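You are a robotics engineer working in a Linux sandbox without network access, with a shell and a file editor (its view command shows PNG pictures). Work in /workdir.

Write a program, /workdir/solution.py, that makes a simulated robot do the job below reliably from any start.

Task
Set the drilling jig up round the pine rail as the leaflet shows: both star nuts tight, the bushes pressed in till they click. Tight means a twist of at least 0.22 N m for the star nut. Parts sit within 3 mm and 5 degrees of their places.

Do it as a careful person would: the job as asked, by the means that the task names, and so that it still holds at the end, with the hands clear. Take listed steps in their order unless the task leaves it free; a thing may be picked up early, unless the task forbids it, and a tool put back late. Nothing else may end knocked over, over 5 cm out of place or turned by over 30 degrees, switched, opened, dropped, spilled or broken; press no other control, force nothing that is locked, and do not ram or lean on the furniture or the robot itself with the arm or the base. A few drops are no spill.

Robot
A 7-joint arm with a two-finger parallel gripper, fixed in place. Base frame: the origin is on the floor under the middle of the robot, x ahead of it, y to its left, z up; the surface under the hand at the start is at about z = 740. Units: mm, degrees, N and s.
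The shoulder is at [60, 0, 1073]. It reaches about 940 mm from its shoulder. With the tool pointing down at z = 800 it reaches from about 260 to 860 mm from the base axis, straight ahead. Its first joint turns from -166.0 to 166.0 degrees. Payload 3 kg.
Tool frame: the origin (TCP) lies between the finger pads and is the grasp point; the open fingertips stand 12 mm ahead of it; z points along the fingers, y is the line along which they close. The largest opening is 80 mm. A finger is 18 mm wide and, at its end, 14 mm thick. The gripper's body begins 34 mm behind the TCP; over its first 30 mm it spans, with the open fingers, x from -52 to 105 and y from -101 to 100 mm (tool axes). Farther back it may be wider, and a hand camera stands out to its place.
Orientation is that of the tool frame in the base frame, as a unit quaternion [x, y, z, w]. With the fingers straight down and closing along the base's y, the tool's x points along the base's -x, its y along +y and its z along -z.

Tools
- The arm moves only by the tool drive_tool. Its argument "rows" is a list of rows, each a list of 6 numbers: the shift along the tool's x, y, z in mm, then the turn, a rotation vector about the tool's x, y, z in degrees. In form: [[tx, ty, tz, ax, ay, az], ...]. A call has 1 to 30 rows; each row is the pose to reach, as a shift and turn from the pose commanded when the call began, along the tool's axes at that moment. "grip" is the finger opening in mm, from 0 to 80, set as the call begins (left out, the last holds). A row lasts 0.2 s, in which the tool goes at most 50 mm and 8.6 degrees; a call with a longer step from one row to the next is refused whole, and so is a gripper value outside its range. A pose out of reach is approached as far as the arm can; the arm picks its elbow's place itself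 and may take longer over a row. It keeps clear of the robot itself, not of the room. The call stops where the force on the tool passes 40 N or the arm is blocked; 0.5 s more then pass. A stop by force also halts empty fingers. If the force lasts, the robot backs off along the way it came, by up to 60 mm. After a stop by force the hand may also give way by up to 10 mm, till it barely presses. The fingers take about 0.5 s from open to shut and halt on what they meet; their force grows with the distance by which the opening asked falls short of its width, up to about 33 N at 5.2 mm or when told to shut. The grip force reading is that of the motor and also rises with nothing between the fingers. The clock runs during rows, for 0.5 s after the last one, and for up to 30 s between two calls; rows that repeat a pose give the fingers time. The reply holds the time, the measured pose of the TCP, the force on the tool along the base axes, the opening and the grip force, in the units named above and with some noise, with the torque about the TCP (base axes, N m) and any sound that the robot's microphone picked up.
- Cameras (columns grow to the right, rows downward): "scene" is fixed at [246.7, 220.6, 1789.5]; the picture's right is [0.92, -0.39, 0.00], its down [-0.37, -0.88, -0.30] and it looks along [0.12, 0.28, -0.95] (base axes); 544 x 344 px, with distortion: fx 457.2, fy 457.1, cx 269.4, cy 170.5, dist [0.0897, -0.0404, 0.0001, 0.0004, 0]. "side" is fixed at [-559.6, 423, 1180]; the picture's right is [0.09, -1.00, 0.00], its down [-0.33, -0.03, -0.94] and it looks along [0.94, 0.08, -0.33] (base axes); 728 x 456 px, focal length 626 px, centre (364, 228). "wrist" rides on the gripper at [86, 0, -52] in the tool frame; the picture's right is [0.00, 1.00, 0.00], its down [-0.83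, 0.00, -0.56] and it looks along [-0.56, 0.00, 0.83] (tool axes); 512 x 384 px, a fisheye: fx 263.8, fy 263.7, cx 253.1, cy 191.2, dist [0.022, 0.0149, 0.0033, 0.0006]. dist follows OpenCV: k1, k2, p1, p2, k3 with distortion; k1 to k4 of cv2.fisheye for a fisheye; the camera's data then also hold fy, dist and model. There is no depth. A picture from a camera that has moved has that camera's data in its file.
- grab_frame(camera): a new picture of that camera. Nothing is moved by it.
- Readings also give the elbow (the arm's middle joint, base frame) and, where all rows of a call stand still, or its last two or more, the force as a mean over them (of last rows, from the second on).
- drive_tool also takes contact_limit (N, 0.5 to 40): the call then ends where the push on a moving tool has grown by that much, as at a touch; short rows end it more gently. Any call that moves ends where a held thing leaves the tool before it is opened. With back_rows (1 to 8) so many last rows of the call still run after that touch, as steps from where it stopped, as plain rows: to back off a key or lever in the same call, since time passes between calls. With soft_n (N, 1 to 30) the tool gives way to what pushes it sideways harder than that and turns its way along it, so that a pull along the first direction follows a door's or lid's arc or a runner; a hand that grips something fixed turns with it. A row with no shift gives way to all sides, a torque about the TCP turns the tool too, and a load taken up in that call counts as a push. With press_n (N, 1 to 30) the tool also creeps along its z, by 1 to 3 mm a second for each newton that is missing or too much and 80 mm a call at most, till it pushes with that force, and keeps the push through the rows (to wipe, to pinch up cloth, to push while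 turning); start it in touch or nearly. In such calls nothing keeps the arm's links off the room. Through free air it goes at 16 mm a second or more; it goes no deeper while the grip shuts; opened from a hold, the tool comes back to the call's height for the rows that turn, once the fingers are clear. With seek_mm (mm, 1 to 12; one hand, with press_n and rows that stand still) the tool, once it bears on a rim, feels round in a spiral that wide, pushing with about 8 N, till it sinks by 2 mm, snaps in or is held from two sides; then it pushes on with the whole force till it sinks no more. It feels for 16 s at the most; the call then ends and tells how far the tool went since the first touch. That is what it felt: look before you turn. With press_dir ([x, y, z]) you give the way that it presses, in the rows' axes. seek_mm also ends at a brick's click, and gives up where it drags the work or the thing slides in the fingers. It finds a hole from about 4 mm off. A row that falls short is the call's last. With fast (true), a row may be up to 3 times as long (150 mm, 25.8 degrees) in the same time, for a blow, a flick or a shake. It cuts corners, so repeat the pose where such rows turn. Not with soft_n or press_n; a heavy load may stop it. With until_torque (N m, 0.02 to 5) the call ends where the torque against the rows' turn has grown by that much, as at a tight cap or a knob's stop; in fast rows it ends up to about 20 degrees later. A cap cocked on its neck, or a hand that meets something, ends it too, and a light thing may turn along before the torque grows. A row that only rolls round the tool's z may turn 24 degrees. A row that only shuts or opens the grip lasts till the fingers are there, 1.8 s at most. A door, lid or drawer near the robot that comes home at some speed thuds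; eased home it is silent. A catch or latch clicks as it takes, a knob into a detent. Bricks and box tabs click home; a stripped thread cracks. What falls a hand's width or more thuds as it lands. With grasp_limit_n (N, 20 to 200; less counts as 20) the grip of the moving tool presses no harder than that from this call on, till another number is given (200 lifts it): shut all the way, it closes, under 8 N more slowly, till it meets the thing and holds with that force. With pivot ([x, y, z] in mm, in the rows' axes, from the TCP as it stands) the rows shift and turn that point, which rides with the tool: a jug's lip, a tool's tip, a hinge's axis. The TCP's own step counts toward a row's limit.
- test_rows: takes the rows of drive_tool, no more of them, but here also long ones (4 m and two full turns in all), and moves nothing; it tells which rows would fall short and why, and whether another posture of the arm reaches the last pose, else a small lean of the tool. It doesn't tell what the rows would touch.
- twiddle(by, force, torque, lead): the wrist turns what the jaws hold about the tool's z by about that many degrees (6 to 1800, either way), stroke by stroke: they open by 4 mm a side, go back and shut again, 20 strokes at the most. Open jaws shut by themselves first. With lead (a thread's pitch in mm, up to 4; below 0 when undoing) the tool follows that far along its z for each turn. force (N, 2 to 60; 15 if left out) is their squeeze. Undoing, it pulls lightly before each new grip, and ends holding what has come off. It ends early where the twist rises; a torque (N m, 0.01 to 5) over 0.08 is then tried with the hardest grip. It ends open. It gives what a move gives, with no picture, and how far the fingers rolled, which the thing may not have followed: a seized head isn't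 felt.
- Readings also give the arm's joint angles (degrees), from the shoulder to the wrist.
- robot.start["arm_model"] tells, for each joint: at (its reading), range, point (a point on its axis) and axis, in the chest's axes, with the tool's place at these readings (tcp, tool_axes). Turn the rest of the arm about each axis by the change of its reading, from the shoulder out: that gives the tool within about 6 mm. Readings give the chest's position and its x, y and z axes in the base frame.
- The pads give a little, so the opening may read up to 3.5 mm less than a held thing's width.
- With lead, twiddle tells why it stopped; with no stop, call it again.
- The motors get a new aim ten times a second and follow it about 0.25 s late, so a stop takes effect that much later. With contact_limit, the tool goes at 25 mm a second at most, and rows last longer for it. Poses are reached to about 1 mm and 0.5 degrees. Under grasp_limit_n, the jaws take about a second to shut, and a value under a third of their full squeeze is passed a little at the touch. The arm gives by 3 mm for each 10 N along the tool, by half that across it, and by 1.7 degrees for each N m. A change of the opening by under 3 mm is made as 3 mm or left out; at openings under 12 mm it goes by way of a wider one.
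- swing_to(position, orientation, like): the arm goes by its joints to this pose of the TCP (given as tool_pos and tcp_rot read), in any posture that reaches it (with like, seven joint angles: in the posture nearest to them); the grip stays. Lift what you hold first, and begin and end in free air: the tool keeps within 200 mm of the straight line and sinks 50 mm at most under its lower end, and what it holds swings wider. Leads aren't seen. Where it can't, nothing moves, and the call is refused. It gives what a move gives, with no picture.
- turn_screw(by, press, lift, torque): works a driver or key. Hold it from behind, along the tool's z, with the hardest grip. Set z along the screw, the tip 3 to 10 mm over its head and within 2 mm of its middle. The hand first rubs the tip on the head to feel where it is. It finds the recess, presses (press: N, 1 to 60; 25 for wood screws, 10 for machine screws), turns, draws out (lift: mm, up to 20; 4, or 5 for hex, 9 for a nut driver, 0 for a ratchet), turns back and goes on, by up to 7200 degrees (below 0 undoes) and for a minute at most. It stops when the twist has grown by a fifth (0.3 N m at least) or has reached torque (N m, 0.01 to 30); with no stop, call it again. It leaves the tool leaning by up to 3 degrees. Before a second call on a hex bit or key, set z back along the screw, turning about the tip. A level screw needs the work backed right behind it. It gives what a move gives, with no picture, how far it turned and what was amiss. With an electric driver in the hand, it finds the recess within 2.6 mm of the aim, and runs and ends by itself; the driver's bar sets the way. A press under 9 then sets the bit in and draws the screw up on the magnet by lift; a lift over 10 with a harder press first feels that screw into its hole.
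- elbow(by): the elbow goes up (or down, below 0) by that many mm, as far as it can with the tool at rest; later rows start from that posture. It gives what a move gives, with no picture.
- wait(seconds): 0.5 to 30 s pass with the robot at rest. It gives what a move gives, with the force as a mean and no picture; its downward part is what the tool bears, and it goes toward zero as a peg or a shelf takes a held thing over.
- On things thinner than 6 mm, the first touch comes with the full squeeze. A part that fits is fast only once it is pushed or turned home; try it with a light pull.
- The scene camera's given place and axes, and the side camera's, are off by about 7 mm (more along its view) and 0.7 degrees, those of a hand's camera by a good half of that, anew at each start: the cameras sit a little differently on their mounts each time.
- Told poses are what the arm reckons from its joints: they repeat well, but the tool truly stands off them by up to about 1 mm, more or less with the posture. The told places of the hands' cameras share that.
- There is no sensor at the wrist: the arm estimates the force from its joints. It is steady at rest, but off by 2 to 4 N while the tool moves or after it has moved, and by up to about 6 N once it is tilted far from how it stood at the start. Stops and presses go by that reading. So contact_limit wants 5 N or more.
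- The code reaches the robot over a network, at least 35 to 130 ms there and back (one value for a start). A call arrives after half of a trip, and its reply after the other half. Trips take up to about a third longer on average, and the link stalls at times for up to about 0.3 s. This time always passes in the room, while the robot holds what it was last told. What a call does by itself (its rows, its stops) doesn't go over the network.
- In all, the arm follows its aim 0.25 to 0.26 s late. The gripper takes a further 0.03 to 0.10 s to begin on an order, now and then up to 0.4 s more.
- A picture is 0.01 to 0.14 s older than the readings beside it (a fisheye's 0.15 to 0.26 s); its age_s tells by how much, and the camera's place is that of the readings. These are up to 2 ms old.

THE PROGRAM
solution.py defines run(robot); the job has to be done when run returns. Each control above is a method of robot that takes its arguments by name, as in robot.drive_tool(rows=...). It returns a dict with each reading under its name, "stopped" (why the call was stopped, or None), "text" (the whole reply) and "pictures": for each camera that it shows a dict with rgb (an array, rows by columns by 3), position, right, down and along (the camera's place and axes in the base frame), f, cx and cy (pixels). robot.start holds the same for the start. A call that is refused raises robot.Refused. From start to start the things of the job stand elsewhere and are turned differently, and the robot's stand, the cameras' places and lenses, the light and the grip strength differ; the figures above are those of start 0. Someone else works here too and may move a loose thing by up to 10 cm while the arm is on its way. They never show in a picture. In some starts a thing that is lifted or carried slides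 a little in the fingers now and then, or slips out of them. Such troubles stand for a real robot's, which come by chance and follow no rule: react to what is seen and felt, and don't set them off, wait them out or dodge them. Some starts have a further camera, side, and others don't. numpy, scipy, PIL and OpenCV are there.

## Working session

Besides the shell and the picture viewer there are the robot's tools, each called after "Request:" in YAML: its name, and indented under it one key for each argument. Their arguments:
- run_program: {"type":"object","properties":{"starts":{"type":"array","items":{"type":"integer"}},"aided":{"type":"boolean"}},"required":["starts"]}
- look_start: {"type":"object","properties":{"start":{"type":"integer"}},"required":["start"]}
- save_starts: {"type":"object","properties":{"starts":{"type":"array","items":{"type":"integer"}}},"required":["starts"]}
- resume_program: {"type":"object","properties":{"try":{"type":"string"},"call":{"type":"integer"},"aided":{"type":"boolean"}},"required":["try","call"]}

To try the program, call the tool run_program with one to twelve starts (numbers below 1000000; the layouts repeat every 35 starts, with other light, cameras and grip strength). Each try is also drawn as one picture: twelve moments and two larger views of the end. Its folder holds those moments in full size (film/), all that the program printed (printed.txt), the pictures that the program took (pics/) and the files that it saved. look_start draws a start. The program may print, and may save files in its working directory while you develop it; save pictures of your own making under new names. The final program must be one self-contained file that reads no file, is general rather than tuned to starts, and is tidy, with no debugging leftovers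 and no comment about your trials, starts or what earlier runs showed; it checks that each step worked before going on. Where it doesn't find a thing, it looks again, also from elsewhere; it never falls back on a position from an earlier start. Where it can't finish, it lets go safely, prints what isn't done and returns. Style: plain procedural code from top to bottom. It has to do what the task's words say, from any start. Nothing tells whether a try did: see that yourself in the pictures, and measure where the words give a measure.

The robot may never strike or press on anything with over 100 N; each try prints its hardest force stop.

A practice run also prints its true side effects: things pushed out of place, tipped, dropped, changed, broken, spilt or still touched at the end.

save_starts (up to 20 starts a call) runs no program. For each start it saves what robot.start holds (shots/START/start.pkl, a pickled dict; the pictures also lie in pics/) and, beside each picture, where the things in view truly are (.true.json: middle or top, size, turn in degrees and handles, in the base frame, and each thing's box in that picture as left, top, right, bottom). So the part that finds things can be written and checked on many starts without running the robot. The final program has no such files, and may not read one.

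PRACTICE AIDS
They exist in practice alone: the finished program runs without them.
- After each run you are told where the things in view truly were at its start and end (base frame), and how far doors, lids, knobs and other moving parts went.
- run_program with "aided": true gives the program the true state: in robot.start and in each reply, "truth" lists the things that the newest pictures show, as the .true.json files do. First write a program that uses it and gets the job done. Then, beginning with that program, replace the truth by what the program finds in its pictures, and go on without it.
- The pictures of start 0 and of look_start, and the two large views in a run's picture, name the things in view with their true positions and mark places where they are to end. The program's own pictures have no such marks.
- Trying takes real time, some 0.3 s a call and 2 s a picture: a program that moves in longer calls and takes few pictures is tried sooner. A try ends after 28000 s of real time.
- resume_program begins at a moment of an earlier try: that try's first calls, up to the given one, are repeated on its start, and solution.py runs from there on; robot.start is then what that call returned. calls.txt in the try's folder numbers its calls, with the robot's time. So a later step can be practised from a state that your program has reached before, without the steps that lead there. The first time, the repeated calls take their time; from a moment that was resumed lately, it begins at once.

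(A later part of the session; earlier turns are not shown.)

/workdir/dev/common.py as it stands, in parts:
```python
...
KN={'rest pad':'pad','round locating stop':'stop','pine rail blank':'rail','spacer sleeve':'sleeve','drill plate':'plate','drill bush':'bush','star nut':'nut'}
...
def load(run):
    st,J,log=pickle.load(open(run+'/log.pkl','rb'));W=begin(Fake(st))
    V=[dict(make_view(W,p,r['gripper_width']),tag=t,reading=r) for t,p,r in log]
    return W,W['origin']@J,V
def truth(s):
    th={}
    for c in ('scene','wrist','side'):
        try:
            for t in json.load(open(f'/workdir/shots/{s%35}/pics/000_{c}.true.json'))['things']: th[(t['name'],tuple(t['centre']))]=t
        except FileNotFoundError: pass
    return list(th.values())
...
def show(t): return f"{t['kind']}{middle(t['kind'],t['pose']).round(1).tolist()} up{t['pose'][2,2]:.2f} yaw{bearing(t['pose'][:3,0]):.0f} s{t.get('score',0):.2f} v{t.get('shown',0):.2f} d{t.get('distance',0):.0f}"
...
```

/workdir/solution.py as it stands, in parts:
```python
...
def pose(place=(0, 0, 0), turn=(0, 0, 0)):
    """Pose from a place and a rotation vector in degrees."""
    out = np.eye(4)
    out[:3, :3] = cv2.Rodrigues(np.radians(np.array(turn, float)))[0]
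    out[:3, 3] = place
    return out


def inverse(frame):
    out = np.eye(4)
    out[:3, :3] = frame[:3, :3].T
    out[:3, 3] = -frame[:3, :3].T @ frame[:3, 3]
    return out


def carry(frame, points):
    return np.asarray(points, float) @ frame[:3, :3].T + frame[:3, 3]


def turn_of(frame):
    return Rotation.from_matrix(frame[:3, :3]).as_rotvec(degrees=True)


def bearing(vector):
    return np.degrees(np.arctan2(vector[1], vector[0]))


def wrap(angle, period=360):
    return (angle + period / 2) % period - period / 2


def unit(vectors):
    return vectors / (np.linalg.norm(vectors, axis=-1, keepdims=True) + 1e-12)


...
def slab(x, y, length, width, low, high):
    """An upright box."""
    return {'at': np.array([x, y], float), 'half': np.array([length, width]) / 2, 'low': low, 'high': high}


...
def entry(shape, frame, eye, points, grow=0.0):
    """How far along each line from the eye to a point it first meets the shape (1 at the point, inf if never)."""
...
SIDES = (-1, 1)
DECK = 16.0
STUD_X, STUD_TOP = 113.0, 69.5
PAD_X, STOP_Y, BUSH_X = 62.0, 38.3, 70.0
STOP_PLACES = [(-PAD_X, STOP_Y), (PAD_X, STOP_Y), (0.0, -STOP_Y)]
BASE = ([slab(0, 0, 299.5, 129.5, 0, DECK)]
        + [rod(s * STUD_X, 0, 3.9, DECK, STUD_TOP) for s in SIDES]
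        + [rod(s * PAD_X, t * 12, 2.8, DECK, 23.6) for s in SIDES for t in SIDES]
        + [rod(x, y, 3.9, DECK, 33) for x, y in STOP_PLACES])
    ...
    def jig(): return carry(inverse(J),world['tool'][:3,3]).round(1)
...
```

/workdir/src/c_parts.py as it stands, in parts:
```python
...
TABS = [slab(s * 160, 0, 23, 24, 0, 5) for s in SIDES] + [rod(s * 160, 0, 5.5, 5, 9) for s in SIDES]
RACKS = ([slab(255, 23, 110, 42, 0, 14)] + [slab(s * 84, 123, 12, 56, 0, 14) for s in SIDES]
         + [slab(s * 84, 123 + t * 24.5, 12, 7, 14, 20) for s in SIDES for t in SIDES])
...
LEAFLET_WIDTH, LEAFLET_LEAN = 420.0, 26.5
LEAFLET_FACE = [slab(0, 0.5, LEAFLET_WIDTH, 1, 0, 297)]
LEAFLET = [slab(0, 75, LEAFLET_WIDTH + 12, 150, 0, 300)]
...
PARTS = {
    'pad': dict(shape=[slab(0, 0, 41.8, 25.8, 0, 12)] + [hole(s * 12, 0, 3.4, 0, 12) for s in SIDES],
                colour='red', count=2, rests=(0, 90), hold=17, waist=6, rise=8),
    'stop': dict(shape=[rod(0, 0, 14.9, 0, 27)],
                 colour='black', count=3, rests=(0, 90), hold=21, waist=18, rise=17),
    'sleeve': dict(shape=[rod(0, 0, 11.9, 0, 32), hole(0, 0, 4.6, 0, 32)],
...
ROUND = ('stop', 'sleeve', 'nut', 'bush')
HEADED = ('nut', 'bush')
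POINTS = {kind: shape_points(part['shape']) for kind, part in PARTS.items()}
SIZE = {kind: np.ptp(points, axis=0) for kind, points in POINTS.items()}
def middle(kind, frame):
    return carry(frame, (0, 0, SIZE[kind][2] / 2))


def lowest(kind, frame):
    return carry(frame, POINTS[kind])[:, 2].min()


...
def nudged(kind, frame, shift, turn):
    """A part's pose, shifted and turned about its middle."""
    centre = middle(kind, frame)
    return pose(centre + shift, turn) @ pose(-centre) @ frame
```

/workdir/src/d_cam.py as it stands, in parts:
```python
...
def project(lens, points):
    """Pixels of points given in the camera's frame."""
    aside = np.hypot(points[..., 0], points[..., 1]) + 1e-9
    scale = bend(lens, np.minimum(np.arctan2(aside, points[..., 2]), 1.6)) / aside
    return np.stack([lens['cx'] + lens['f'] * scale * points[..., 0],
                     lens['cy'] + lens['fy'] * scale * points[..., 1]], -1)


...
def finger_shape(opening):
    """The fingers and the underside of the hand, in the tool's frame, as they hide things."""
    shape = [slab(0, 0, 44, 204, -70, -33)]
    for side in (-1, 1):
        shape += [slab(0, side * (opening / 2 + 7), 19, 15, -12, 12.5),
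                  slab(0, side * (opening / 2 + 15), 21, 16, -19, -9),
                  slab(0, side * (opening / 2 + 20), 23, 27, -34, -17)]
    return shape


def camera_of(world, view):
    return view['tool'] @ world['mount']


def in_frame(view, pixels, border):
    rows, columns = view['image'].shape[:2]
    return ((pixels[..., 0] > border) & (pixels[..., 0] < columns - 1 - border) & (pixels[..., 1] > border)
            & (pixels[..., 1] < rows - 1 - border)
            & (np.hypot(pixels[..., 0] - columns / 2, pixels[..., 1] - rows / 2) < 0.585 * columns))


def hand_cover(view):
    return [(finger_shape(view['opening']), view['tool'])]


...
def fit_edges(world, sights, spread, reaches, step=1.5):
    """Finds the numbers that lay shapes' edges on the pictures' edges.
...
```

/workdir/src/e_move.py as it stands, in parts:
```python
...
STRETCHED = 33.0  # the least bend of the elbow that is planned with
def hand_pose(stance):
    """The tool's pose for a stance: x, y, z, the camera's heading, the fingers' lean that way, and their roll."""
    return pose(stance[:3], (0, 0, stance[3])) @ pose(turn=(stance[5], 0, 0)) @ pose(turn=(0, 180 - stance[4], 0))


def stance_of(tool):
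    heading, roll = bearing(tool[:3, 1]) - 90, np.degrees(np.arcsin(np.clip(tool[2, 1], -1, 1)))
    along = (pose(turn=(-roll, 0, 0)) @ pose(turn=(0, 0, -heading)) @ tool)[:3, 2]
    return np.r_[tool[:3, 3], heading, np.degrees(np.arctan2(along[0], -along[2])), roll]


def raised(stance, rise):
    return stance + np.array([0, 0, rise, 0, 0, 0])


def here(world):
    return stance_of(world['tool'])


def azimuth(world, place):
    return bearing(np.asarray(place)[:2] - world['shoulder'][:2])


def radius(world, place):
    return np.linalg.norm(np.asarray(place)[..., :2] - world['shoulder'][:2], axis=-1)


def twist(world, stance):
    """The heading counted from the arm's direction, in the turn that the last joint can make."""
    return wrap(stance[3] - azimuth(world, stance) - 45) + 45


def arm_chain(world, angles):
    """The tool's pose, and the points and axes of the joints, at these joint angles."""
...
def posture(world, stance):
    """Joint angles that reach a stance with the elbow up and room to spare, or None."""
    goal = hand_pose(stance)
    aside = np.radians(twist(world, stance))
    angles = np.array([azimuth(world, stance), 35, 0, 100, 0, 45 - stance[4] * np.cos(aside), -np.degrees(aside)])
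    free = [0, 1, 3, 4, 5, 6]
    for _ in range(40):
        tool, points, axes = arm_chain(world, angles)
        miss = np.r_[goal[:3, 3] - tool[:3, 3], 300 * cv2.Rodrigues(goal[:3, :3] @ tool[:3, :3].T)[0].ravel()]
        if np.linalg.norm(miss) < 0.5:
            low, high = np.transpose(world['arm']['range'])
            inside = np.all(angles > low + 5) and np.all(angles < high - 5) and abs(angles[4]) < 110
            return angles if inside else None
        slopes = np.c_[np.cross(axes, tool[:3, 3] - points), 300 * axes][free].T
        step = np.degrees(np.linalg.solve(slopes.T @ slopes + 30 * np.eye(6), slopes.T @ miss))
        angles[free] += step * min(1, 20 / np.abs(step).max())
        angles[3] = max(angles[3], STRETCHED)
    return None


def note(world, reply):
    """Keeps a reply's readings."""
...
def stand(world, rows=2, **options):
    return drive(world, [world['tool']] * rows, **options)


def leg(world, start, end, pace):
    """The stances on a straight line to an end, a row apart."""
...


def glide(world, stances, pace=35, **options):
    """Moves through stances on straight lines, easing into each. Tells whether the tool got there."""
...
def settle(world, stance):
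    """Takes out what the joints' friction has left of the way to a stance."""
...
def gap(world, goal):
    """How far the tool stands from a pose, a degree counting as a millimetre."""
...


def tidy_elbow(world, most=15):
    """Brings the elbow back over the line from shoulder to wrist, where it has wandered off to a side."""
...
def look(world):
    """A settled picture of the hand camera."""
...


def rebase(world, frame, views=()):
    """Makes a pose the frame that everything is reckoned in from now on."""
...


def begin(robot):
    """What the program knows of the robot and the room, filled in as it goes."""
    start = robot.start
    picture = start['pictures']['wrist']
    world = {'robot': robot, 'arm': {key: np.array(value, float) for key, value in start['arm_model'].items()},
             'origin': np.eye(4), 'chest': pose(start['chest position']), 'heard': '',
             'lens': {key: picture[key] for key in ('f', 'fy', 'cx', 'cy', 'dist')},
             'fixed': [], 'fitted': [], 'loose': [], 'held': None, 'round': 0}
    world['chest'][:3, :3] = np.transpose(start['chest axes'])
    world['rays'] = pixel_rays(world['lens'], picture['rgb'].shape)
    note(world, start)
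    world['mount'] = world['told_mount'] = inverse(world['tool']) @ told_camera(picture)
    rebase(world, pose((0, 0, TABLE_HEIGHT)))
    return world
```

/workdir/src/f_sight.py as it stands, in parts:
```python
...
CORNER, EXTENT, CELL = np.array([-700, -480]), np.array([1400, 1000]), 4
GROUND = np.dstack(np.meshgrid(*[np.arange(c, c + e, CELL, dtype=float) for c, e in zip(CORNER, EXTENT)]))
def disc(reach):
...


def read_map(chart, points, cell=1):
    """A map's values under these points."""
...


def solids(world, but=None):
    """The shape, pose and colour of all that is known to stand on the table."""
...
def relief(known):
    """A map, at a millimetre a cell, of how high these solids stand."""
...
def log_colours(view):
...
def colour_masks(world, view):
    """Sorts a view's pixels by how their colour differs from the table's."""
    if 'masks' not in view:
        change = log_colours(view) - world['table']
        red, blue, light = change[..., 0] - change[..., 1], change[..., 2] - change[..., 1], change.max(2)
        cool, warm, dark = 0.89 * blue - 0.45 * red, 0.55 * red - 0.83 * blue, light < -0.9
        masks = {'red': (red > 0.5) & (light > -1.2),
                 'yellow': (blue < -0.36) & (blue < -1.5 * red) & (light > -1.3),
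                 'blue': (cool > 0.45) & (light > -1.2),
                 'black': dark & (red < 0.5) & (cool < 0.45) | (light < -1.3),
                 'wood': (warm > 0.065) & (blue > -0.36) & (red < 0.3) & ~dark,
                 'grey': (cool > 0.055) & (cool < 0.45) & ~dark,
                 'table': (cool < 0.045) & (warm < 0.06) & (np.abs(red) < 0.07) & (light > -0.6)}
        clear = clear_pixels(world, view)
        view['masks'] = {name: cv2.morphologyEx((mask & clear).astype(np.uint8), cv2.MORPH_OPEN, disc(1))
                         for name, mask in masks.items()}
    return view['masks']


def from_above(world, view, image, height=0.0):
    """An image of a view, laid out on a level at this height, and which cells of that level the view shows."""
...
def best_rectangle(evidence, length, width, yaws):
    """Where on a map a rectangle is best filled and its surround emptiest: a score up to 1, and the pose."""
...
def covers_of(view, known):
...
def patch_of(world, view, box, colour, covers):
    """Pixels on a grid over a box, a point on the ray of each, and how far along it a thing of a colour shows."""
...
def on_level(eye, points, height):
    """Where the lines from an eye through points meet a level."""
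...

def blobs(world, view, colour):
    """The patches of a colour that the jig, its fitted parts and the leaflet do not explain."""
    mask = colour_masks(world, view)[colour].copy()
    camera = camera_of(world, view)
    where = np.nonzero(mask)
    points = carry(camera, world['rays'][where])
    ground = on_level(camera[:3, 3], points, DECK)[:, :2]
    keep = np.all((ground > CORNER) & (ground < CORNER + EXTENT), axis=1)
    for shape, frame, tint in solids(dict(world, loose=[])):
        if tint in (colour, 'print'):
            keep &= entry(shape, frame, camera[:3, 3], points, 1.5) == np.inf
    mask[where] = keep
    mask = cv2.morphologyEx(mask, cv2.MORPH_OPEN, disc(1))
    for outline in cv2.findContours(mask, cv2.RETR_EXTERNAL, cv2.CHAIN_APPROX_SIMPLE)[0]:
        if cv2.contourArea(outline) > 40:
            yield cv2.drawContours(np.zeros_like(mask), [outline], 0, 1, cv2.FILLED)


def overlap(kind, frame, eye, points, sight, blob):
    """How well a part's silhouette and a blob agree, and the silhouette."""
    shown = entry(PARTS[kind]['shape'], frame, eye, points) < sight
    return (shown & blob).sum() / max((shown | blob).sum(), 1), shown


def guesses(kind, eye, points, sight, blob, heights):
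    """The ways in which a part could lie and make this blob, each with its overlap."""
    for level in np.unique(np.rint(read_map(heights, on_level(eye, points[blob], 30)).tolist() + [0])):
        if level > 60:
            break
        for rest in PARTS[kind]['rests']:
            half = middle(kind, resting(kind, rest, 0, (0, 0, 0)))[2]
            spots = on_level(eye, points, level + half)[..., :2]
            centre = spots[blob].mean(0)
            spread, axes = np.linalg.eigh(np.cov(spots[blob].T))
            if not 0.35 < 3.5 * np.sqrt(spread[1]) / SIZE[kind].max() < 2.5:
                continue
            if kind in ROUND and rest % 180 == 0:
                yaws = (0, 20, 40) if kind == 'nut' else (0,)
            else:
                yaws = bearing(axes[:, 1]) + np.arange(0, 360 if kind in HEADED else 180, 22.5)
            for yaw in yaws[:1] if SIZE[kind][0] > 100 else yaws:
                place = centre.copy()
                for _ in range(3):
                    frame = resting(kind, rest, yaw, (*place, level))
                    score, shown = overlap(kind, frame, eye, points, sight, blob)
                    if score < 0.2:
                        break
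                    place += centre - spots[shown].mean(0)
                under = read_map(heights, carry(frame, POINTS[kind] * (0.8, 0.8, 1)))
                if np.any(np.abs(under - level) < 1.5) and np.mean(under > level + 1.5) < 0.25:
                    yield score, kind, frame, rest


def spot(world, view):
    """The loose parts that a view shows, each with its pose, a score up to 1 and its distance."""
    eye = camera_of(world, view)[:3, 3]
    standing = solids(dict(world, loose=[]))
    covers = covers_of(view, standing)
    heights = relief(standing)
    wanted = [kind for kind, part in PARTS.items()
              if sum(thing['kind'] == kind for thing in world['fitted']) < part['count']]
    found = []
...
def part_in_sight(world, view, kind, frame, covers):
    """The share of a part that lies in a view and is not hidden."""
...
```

View /workdir/dev/t.png

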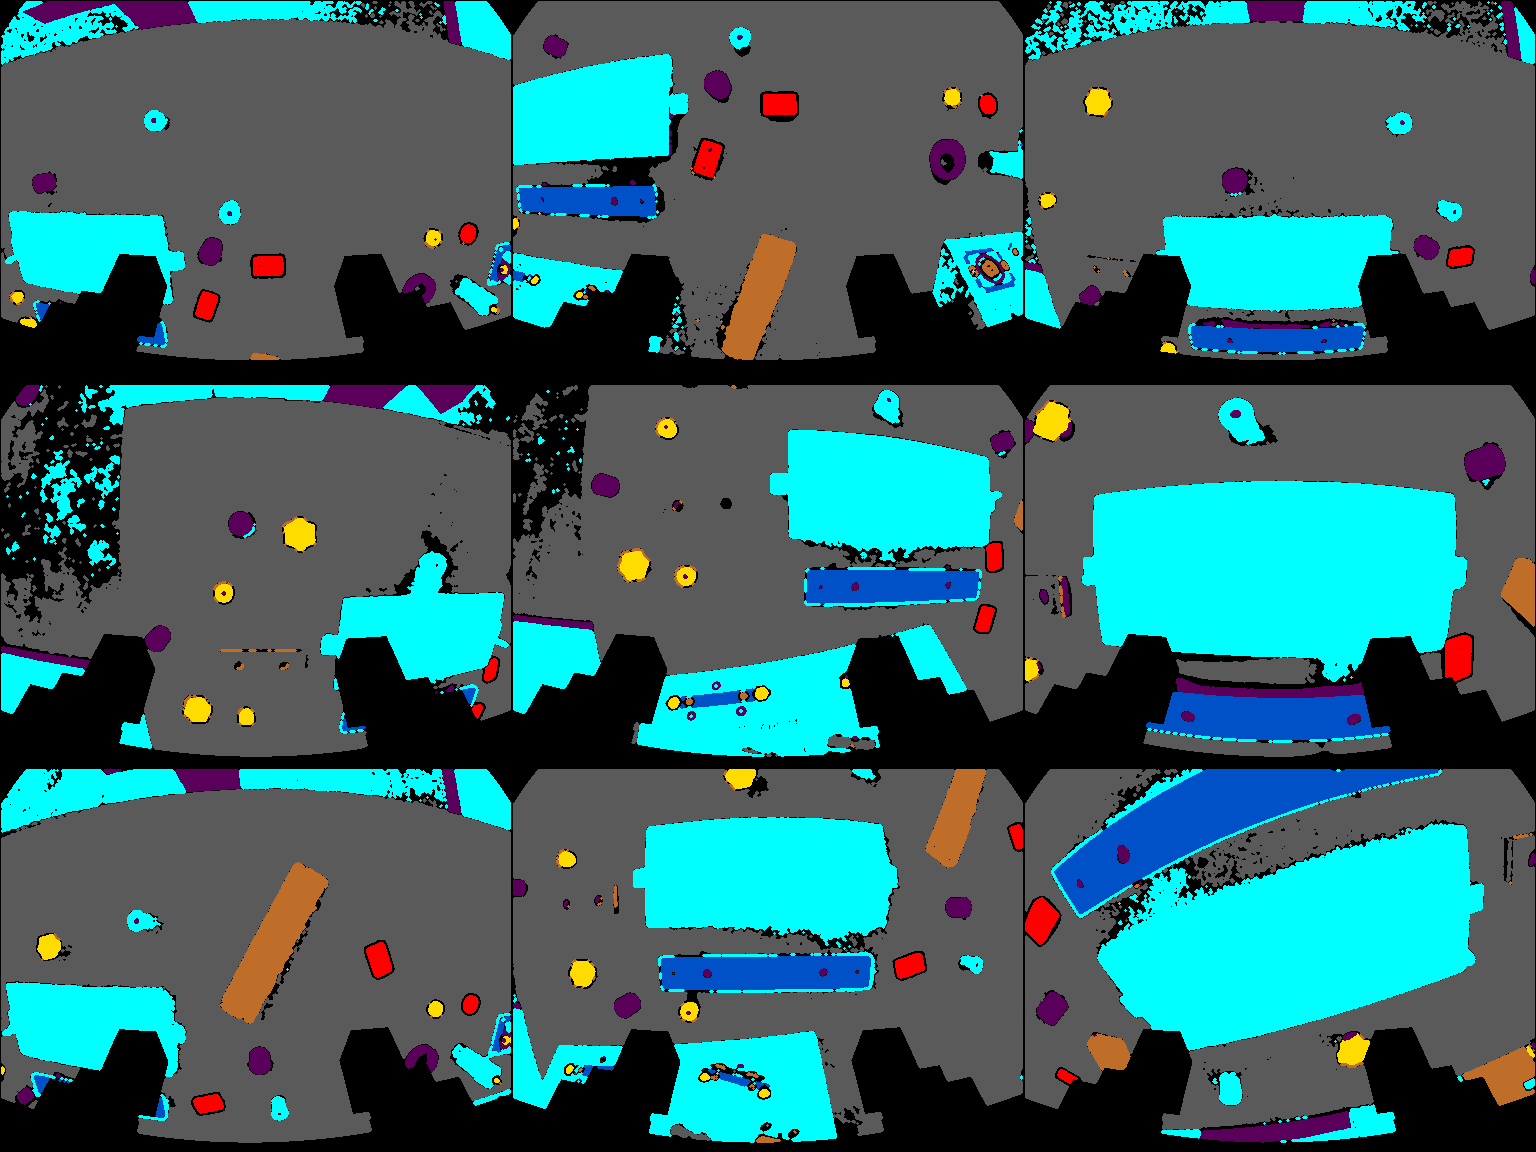

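```bash
cd /workdir; python3 - <<'E'
f=open('src/f_sight.py').read()
f=f.replace("""                 'table': (cool < 0.045) & (warm < 0.06) & (np.abs(red) < 0.07) & (light > -0.6)}""","""                 'steel': (cool > 0.095) & (cool < 0.4) & ~dark,
                 'table': (cool < 0.03) & (warm < 0.06) & (np.abs(red) < 0.07) & (light > -0.6)}""")
i=f.index('def blobs(');j=f.index('def overlap(')
f=f[:i]+'''def blobs(world, view, colour):
    """The patches of a colour over the table that the jig, its fitted parts and the leaflet do not explain."""
    camera = camera_of(world, view)
    for name in ('grey', 'steel') if colour == 'grey' else (colour,):
        mask = colour_masks(world, view)[name].copy()
        where = np.nonzero(mask)
        points = carry(camera, world['rays'][where])
        keep = read_map(world['top'], on_level(camera[:3, 3], points, DECK), CELL)
        for shape, frame, tint in solids(dict(world, loose=[])):
            if tint in (colour, 'print'):
                keep[keep] = entry(shape, frame, camera[:3, 3], points[keep], 1.5) == np.inf
        mask[where] = keep
        mask = cv2.morphologyEx(mask, cv2.MORPH_OPEN, disc(1))
        for outline in cv2.findContours(mask, cv2.RETR_EXTERNAL, cv2.CHAIN_APPROX_SIMPLE)[0]:
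            if cv2.contourArea(outline) > 40:
                yield cv2.drawContours(np.zeros_like(mask), [outline], 0, 1, cv2.FILLED)


'''+f[j:]
i=f.index('def spot(')
f=f[:i]+'''def part_in_sight(world, view, kind, frame, known):
    """The share of a part that lies in a view, is not hidden and does not blend with what is behind it."""
    camera = camera_of(world, view)
    points = carry(frame, POINTS[kind])
    shown = in_frame(view, project(world['lens'], carry(inverse(camera), points)), 3)
    for shape, cover_frame, tint in known + [(*hand_cover(view)[0], None)]:
        shown &= entry(shape, cover_frame, camera[:3, 3], points, -1.0) > (1e3 if tint == PARTS[kind]['colour'] else 0.99)
    return shown.mean()


def explain(world, view, mask, kinds, known, heights):
    """The part that best explains a blob, with its pose, a score up to 1, its distance and its share in sight."""
    eye = camera_of(world, view)[:3, 3]
    left, top, wide, high = cv2.boundingRect(mask)
    box = np.array([[left, top], [left + wide, top + high]]) + np.outer(SIDES, [4 + 0.4 * max(wide, high)] * 2)
    pixels, points, sight = patch_of(world, view, box, PARTS[kinds[0]]['colour'], known)
    blob = mask[pixels] > 0
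    if blob.sum() < 12:
        return None
    options = [option for kind in kinds for option in guesses(kind, eye, points, sight, blob, heights)]
    options += [(overlap(thing['kind'], thing['pose'], eye, points, sight, blob)[0] + 0.03, thing['kind'], thing['pose'])
                for thing in world['loose'] if thing['kind'] in kinds]
    options.sort(key=lambda option: -option[0])
    upright = [option for option in options if option[2][2, 2] > 0.95][:1]
    things = []
    for score, kind, frame in options[:4] + upright:
        if score < max(0.45, options[0][0] - 0.2):
            continue
        distance = np.linalg.norm(middle(kind, frame) - eye)

        def placing(numbers):
            return nudged(kind, frame, (numbers[0], numbers[1], 0), (0, 0, numbers[2]))
        numbers, share, _ = fit_edges(world, [(view, PARTS[kind]['shape'], placing, covers_of(view, known))],
                                      [4, 4, 12], [5, 3, 2, 2], 0.8 + distance / 250)
        frame = placing(numbers)
        score = 0.55 * overlap(kind, frame, eye, points, sight, blob)[0] + 0.45 * share + 0.02 * (frame[2, 2] > 0.95)
        things.append({'kind': kind, 'pose': frame, 'score': score, 'distance': distance,
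                       'shown': part_in_sight(world, view, kind, frame, known)})
    return max(things, key=lambda thing: thing['score'], default=None)


def missing(world, kind):
    return PARTS[kind]['count'] - sum(thing['kind'] == kind for thing in world['fitted'])


def place_of(thing):
    return middle(thing['kind'], thing['pose'])


def same_part(one, other):
    return (PARTS[one['kind']]['colour'] == PARTS[other['kind']]['colour']
            and np.linalg.norm(place_of(one) - place_of(other)) < 0.7 * SIZE[one['kind']][1] + 0.2 * SIZE[one['kind']][0])


def spot(world, view):
    """The loose parts that a view shows."""
    known = solids(dict(world, loose=[]))
    heights = relief(known)
    wanted = [kind for kind in PARTS if missing(world, kind)]
    found = []
    for colour in sorted({PARTS[kind]['colour'] for kind in wanted}):
        kinds = [kind for kind in wanted if PARTS[kind]['colour'] == colour]
        found += [explain(world, view, mask, kinds, known, heights) for mask in blobs(world, view, colour)]
    found = [thing for thing in found if thing and thing['score'] > 0.62 and thing['shown'] > 0.5]
    return [thing for thing in found if thing is max((t for t in found if same_part(t, thing)), key=merit)]


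def merit(thing):
    """How far a sighting can be trusted."""
    return thing['score'] + 0.2 * thing['shown'] - thing['distance'] / 2000


def colour_share(world, view, kind, frame, known):
    """How much of a part at this pose shows the part's colour, or None where little of it is in sight."""
    camera = camera_of(world, view)
    if part_in_sight(world, view, kind, frame, [(shape, at, None) for shape, at, _ in known]) < 0.5:
        return None
    corners = project(world['lens'], carry(inverse(camera) @ frame, POINTS[kind]))
    pixels, points, sight = patch_of(world, view, np.array([corners.min(0), corners.max(0) + 1]), None, known)
    shown = entry(PARTS[kind]['shape'], frame, camera[:3, 3], points) < sight
    return colour_masks(world, view)[PARTS[kind]['colour']][pixels][shown].mean() if shown.sum() > 10 else None


def forget(world, thing):
    world['loose'] = [other for other in world['loose'] if other is not thing]


def take_in(world, view):
    """Brings the list of loose parts up to date with a view. Returns the parts that the view shows."""
    seen = []
    for new in spot(world, view):
        same = [thing for thing in world['loose'] if same_part(thing, new)]
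        best = max(same + [new], key=lambda thing: merit(thing) + 0.08 * (thing is new))
        for thing in same:
            forget(world, thing)
        world['loose'].append(best)
        seen.append(best)
    for thing in world['loose']:
        if not any(thing is other for other in seen):
            share = colour_share(world, view, thing['kind'], thing['pose'], solids(world, thing))
            if share is not None and share < (0.1 if thing['kind'] == 'sleeve' else 0.3):
                forget(world, thing)
    return seen

'''
f=f.replace("yield score, kind, frame, rest","yield score, kind, frame")
open('src/f_sight.py','w').write(f)
e=open('src/e_move.py').read()
e=e.replace(", 'round': 0}","}")
e=e.replace("""    for _ in range(40):
        tool, points, axes""","""    for count in range(25):
        tool, points, axes""").replace("""        slopes = np.c_[np.cross(axes""","""        if count > 7 and angles[3] == STRETCHED:
            return None
        slopes = np.c_[np.cross(axes""")
open('src/e_move.py','w').write(e)
E
cat > src/g_survey.py <<'E'

# ---------------------------------------------------------------- finding the jig, the leaflet and the parts

SURVEY = [(-290, -200), (-290, 30), (0, 30), (280, 30), (280, -200), (0, -200)]
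CLOSE_UPS = [((0, -120, 180), 90, 0), ((-110, 0, 180), 10, 0), ((0, -20, 210), 90, -28),
             ((110, 0, 180), 170, 0), ((30, 110, 180), 250, 0)]
FINGER_PADS = [slab(0, s * 44.9, 18, 9, -5.8, 8.8) for s in SIDES]  # as they show at the widest opening
WORK_HALF_LENGTH = 510.0  # the jig's parts are laid out within this distance of its middle


def camera_stance(world, place, heading, lean):
    """The stance that puts the camera at a place."""
    stance = np.array([0, 0, 0, heading, lean, 0.0])
    stance[:3] = place - carry(hand_pose(stance), world['mount'][:3, 3])
    return stance


def look_from(world, place, heading, leans):
    """A view from high up, looking as steeply down as the arm can."""
    stances = [camera_stance(world, place, heading, lean) for lean in leans]
    glide(world, [next((stance for stance in stances if posture(world, stance) is not None), stances[-1])], grip=80)
    tidy_elbow(world)
    return look(world)


def find_base(world):
    """Looks round the table for the jig's base, first where the room's camera aims, and reckons from it."""
    scene = carry(world['origin'], [world['robot'].start['pictures']['scene'][key] for key in ('position', 'along')])
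    aim = on_level(scene[0], scene[0] + scene[1] - world['origin'][:3, 3], 0)
    first = float(np.clip(azimuth(world, aim), -100, 100))
    for direction in [d for d in first + np.array([0, -25, 25, 60, 100, -60, -100, -140, 140]) if abs(d) < 150]:
        ahead = bearing(world['chest'][:3, 0])
        now = wrap(azimuth(world, here(world)) - ahead)
        arc = np.radians(ahead + np.linspace(now, direction, 2 + int(abs(direction - now) / 40))[1:])
        glide(world, [np.r_[world['shoulder'][:2] + 430 * np.array([np.cos(a), np.sin(a)]), 340, np.degrees(a), -15, 0]
                      for a in arc], grip=80)
        tidy_elbow(world)
        rebase(world, pose((*world['shoulder'][:2], 0), (0, 0, ahead + direction - 90)) @ pose((0, 580, 0)))
        view = look(world)
        colours, shown = from_above(world, view, log_colours(view))
        world['table'] = np.median(colours[shown & np.all(np.abs(GROUND) < (330, 200), axis=2)], axis=0)
        grey, shown = from_above(world, view, colour_masks(world, view)['grey'], DECK)
        score, frame = best_rectangle(shown * (2.0 * grey - 1), 300, 130, range(-88, 90, 3))
        if score > 0.65:
            rebase(world, frame)
            return True
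    return False


def calibrate(world, far, near):
    """Fits the base's pose and the camera's mount to views from all round. Tells how well they then agree."""
    share = 0.0
    for views, shape, play, reaches in ((far, BASE[:1], 0.01, [14, 10, 7, 5, 3]), (far + near, BASE[:1], 1, [12, 8, 5, 3, 2]),
                                        (near, BASE, 1, [3, 2, 2, 2])):
        def seen_shift(numbers, view):
            camera = camera_of(world, view)
            return camera @ inverse(pose(numbers[:3], numbers[3:6])) @ inverse(camera)
        sights = [(view, shape, lambda n, view=view: seen_shift(n, view) @ pose(n[6:9], (0, 0, n[9])), hand_cover(view))
                  for view in views]
        if shape is BASE:
            sights += [(view, FINGER_PADS, lambda n, view=view: seen_shift(n, view) @ view['tool'], []) for view in views]
        spread = np.r_[play * np.array([4, 4, 4, 0.5, 0.5, 0.5]), 8, 8, 1, 2]
        numbers, share, _ = fit_edges(world, sights, spread, reaches, 2 if shape is BASE else 4)
        world['mount'] = world['mount'] @ pose(numbers[:3], numbers[3:6])
        rebase(world, pose(numbers[6:9], (0, 0, numbers[9])), far + near)
    return share


def chart_table(world, views):
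    """Takes the table's colour, and maps where it is bare and where the jig's parts may lie."""
    around = np.all(np.abs(GROUND - (0, -50)) < (400, 220), axis=2) & np.any(np.abs(GROUND - (0, 40)) > (200, 140), axis=2)
    layers = [from_above(world, view, log_colours(view)) for view in views]
    world['table'] = np.median(np.vstack([colours[shown & around] for colours, shown in layers]), axis=0)
    bare = np.zeros(GROUND.shape[:2], np.uint8)
    for view in views:
        mask, shown = from_above(world, view, cv2.erode(colour_masks(world, view)['table'], disc(1)))
        bare |= mask & shown
    world['bare'] = cv2.morphologyEx(bare, cv2.MORPH_CLOSE, disc(1))
    outlines = cv2.findContours(cv2.morphologyEx(world['bare'], cv2.MORPH_OPEN, disc(5)), cv2.RETR_EXTERNAL,
                                cv2.CHAIN_APPROX_SIMPLE)[0]
    top = cv2.fillConvexPoly(np.zeros_like(bare), cv2.convexHull(max(outlines, key=cv2.contourArea)), 1) > 0
    world['top'] = top & ((np.abs(GROUND[..., 0]) < WORK_HALF_LENGTH) | (cv2.erode(world['bare'], disc(2)) > 0))


def find_leaflet(world, views):
    """The leaflet's pose, from the table that it hides and the edges of its paper."""
    foot = best_rectangle((1 - 2.0 * world['bare']) * (GROUND[..., 1] > 160), LEAFLET_WIDTH, 80, range(-24, 25, 2))[1]
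    papers = []
    for view in views:
        change = log_colours(view) - world['table']
        cool = np.clip(change @ [-0.45, -0.44, 0.89], -0.01, 0.08)
        papers.append(dict(view, image=np.dstack([600 * cool] * 3).astype(np.float32), grain=3))
    fits = []
    for aside in (0, -24, 24):
        def placing(numbers):
            return foot @ pose((aside + numbers[0], numbers[1] - 38, 0), (0, 0, numbers[2])) @ pose(turn=(-LEAFLET_LEAN, 0, 0))
        numbers, share, _ = fit_edges(world, [(view, LEAFLET_FACE, placing, hand_cover(view)) for view in papers],
                                      [15, 8, 3], [12, 8, 5, 3, 2, 2], 5)
        fits.append((share, placing(numbers)))
    return max(fits, key=lambda fit: fit[0])[1]


def survey(world):
    """Views of the whole table round the jig."""
    glide(world, [np.r_[here(world)[:2], max(here(world)[2], 250), here(world)[3:]]])
    return [look_from(world, (x, y, 330), 90, (-22, -12, 0, 10)) for x, y in SURVEY]


def take_stock(world):
    """Measures the jig, the camera's mount, the leaflet and the loose parts. Tells whether that worked."""
    if not find_base(world):
        return False
    far = survey(world)
    near = [look_from(world, place, heading, (lean, 0)) for place, heading, lean in CLOSE_UPS]
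    if calibrate(world, far, near) < 0.6:
        return False
    chart_table(world, far)
    world['fixed'] = [(BASE + TABS, np.eye(4), 'grey'), (RACKS, np.eye(4), 'table'),
                      (LEAFLET, find_leaflet(world, far), 'print')]
    for view in far + near:
        take_in(world, view)
    return True

E
cat > src/h_plan.py <<'E'

# ---------------------------------------------------------------- planning the hand's way

HOUSING = [slab(0, 0, 48, 202, -66, -44), slab(0, 0, 70, 206, -130, -62), slab(-32, 0, 44, 38, -75, -35),
           slab(58, 0, 80, 38, -85, -48), slab(92, 0, 30, 38, -95, -58)]
LEANS = (0, 10, -10, 20, -20, 30, -30, 35, -38, -45)
HOVER = 60.0
RAIL_GRIP = 31.0  # the rail is held this far from its middle, so that the fingers pass between the stops


def hand_points(opening):
    """Points all over the hand, in the tool's frame."""
    clouds = []
    for piece in finger_shape(opening) + HOUSING:
        low, high = np.r_[piece['at'] - piece['half'], piece['low']], np.r_[piece['at'] + piece['half'], piece['high']]
        step = 4.5 if piece['high'] > -30 else 8
        grid = np.stack(np.meshgrid(*[np.linspace(a, b, 2 + int((b - a) / step)) for a, b in zip(low, high)]), -1)
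        clouds.append(grid[np.any((grid == low) | (grid == high), axis=-1)])
    return np.vstack(clouds)


def clearance(heights, points):
    return np.min(points[:, 2] - read_map(heights, points))


def reachable(world, stance, heights):
    """Whether the arm reaches a stance with its wrist clear of everything."""
    angles = posture(world, stance)
    if angles is None:
        return False
    _, joints, axes = arm_chain(world, angles)
    spine = joints[5] + np.outer(np.linspace(-50, 110, 5), axes[5])
    belly = np.array([(0, 0, -58), (40, 0, -42), (-40, 0, -42), (0, 40, -42), (0, -40, -42)])
    return clearance(heights, (spine[:, None] + belly).reshape(-1, 3)) > 3


def holds(thing):
    """The ways to close the fingers on a part: heading, roll, width, grasp point and whether it can be fitted so."""
    kind, frame = thing['kind'], thing['pose']
    part, upright = PARTS[kind], frame[2, 2] > 0.97
    point = carry(frame, (0, 0, part['hold'] if upright else part['waist']))
    if not upright:
        point[2] = max(point[2], lowest(kind, frame) + 15)
    if kind in ROUND and abs(frame[2, 2]) > 0.97:
        for heading in bearing(frame[:3, 0]) + np.arange(0, 360, 60 if kind == 'nut' else 15):
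            yield heading, 0, SIZE[kind][1], point, upright
        return
    across = unit(np.cross(frame[:3, 2], (0, 0, 1))) if kind in ROUND else frame[:3, 0]
    for k, closing in enumerate((across, np.cross(frame[:3, 2], across), frame[:3, 2])):
        if abs(closing[2]) > 0.45 or SIZE[kind][k] > 60 or (kind in ROUND and k == 1):
            continue
        centred = point + closing * (closing @ (place_of(thing) - point))
        for side in SIDES:
            heading, roll = bearing(side * closing) - 90, np.degrees(np.arcsin(side * closing[2]))
            back = -pose(turn=(0, 0, heading))[:3, 0]
            back = unit(frame[:3, 0] * (frame[:3, 0] @ back)) if SIZE[kind][0] > 100 else back
            fitting = {'rail': RAIL_GRIP}.get(kind, 0)
            for shift in {'rail': (RAIL_GRIP, 0, -30, 60, -60), 'plate': (0, 30, -30), 'pad': (0, 7, -7)}.get(kind, (0,)):
                for extra in (0, 3, -3, 6, -6, 9, -9) if SIZE[kind][0] > 100 else (0,):
                    direct = upright and k == 1 and shift == fitting and abs(extra) < 4
                    yield heading, roll + extra, SIZE[kind][k], centred + shift * back, direct


def righting(kind, held):
    """The lean of the hand at which a held part stands the right way up, as far as a lean can do that."""
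    up = held[:3, 2]
    lean = np.degrees(np.arctan2(-up[0], -up[2]))
    return lean if kind in HEADED else wrap(lean, 180)


def rest_lean(kind, held, lean):
    """The lean to put a held part down with, and how many more regrasps it will need after that."""
    wanted = righting(kind, held)
    best = np.clip(wanted, min(LEANS), max(LEANS) - 3)
    if abs(held[1, 2]) < 0.5 and abs(wanted - best) < 20:
        return best, 0
    if abs(held[1, 2]) < 0.5 and abs(wrap(wanted - lean)) > 135:
        best = max((min(LEANS), max(LEANS) - 3), key=lambda end: abs(end - lean))
        return (best, 1) if abs(best - lean) > 65 else (lean, 2)
    return np.clip(lean, min(LEANS), max(LEANS) - 3), 1


def plan_grasp(world, thing):
    """The handiest grasp of a part that the arm reaches and that touches nothing else."""
    kind = thing['kind']
    heights = relief(solids(world))
    others = relief(solids(world, thing))
    charts = {margin: np.maximum(heights, cv2.dilate(others, disc(margin))) for margin in (2, 7)}
    unknown = (cv2.erode(1 - world['bare'], disc(2)) > 0) & (cv2.dilate(heights, disc(12))[::CELL, ::CELL] == 0)
    poses = [thing['pose']]
    if kind in ROUND and kind not in HEADED and thing['pose'][2, 2] < 0.97:
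        poses.append(nudged(kind, thing['pose'], 0, 180 * thing['pose'][:3, 0]))
    options = []
    for frame in poses:
        for heading, roll, width, point, direct in holds(dict(thing, pose=frame)):
            for lean in LEANS:
                stance = np.r_[point, heading, lean, roll]
                held = inverse(hand_pose(stance)) @ frame
                cost = (0.8 * abs(lean) * (frame[2, 2] > 0.97) + 3 * np.degrees(np.arccos(min(1, np.abs(held[1, :3]).max())))
                        * (kind not in ROUND) + 0.3 * np.linalg.norm((point - place_of(thing))[:2])
                        + 0.05 * abs(twist(world, stance) - 30) + 0.1 * min(abs(wrap(heading - here(world)[3])), 30))
                if not (direct and lean == 0):
                    put, regrasps = rest_lean(kind, held, lean)
                    cost += 100 + 80 * regrasps + abs(righting(kind, held) - put) * (regrasps == 0)
                    cost += 0.5 * abs(lean) * (regrasps > 0)
                for margin, spare in ((7, 18), (2, 10), (2, 7)):
                    options.append({'cost': cost + 3 * (18 - spare), 'stance': stance, 'pose': frame, 'margin': margin,
                                    'opening': min(80, round(width + spare)), 'width': width, 'direct': direct and lean == 0})
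    hands = {opening: hand_points(opening) for opening in {option['opening'] for option in options}}
    best = None
    for option in sorted(options, key=lambda option: option['cost']):
        if best and option['cost'] > best['cost']:
            break
        points = carry(hand_pose(option['stance']), hands[option['opening']])
        rise = max(0.0, 1 - clearance(charts[option['margin']], points))
        option['cost'] += 4 * rise + 150 * read_map(unknown, points, CELL).mean()
        option['stance'] = raised(option['stance'], rise)
        if rise < (2.1 if kind in ('pad', 'plate') else 5) and (not best or option['cost'] < best['cost']) \
                and reachable(world, option['stance'], charts[7]):
            best = option
    return best


def plan_rest(world, lean):
    """A stance that puts the held part down on bare table, where it can be taken up again with ease."""
    kind, held = world['held']['kind'], world['held']['pose']
    heights = cv2.dilate(relief(solids(world)), disc(10))
    crowded = cv2.dilate(heights[::CELL, ::CELL], disc(6)) > 0
    free = (cv2.erode(world['bare'] & world['top'], disc(9), borderValue=0) > 0) & ~crowded
    hand = hand_points(world['opening'] + 16)
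    spots = GROUND[::5, ::5][free[::5, ::5]]
    costs = np.abs(radius(world, spots) - 660) + 0.4 * np.linalg.norm(spots - here(world)[:2], axis=1)
    costs += 0.5 * np.maximum(spots[:, 1] - 100, 0) + np.maximum(np.abs(spots[:, 0]) - 360, 0)
    turns = (90, 60, 120, -90) if abs(held[1, 2]) > 0.7 else (0, 180, 30, -30, 150, 60, -60, 90, -90)
    for turn, spot_cost in ((turn, limit) for limit in (250, 1e4) for turn in turns):
        for place in spots[np.argsort(costs)][np.sort(costs) < spot_cost]:
            stance = np.r_[place, 0, azimuth(world, place) + turn, lean, world['held']['roll']]
            part, points = carry(hand_pose(stance) @ held, POINTS[kind]), carry(hand_pose(stance), hand)
            stance[2] = max(-part[:, 2].min(), 1 - points[:, 2].min())
            if read_map(free, part, CELL).all() and clearance(heights, points + (0, 0, stance[2])) > 0.5 \
                    and reachable(world, stance, heights):
                return stance
    return None


def travel(world, goal, grip=None):
    """Takes the hand, and what it holds, over all that stands in the way to a stance."""
    start = here(world)
    heights = cv2.dilate(relief(solids(world)), disc(12))
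    points = hand_points(max(world['opening'], grip or 0))[::2]
    if world['held']:
        points = np.vstack([points, carry(world['held']['pose'], POINTS[world['held']['kind']])])
    routes = []
    for level in (0, 100, 120, 150, 190, 240, 300):
        ends = [raised(stance, max(0, level - stance[2])) for stance in (start, goal)]
        between = np.r_[(start[:2] + goal[:2]) * (0.35, 0) + (0, -60), max(ends[0][2], ends[1][2]), 120, 0, 0]
        routes += [(level, ends), (level + 75, [ends[0], between, ends[1]])]
    for _, route in sorted(routes, key=lambda item: item[0]):
        rows = [row for a, b in zip(route, route[1:]) for row in leg(world, a, b, 15)]
        if all(clearance(heights, carry(hand_pose(row), points)) > 12 for row in rows) \
                and all(reachable(world, row, heights) for row in rows[3:-2:5]):
            break
    route = [stance for stance, last in zip(route + [goal], [start] + route) if np.abs(stance - last).max() > 0.5]
    arrived = glide(world, route or [goal], **({} if grip is None else {'grip': grip}))
    if not world['reading']['stopped']:
        tidy_elbow(world)
        arrived = arrived or glide(world, [goal])
    return arrived

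E
sed -i 's/slab(0, 0, 44, 204, -70, -33)/slab(0, 0, 34, 197, -70, -33)/' src/d_cam.py
cat > src/i_work.py <<'E'

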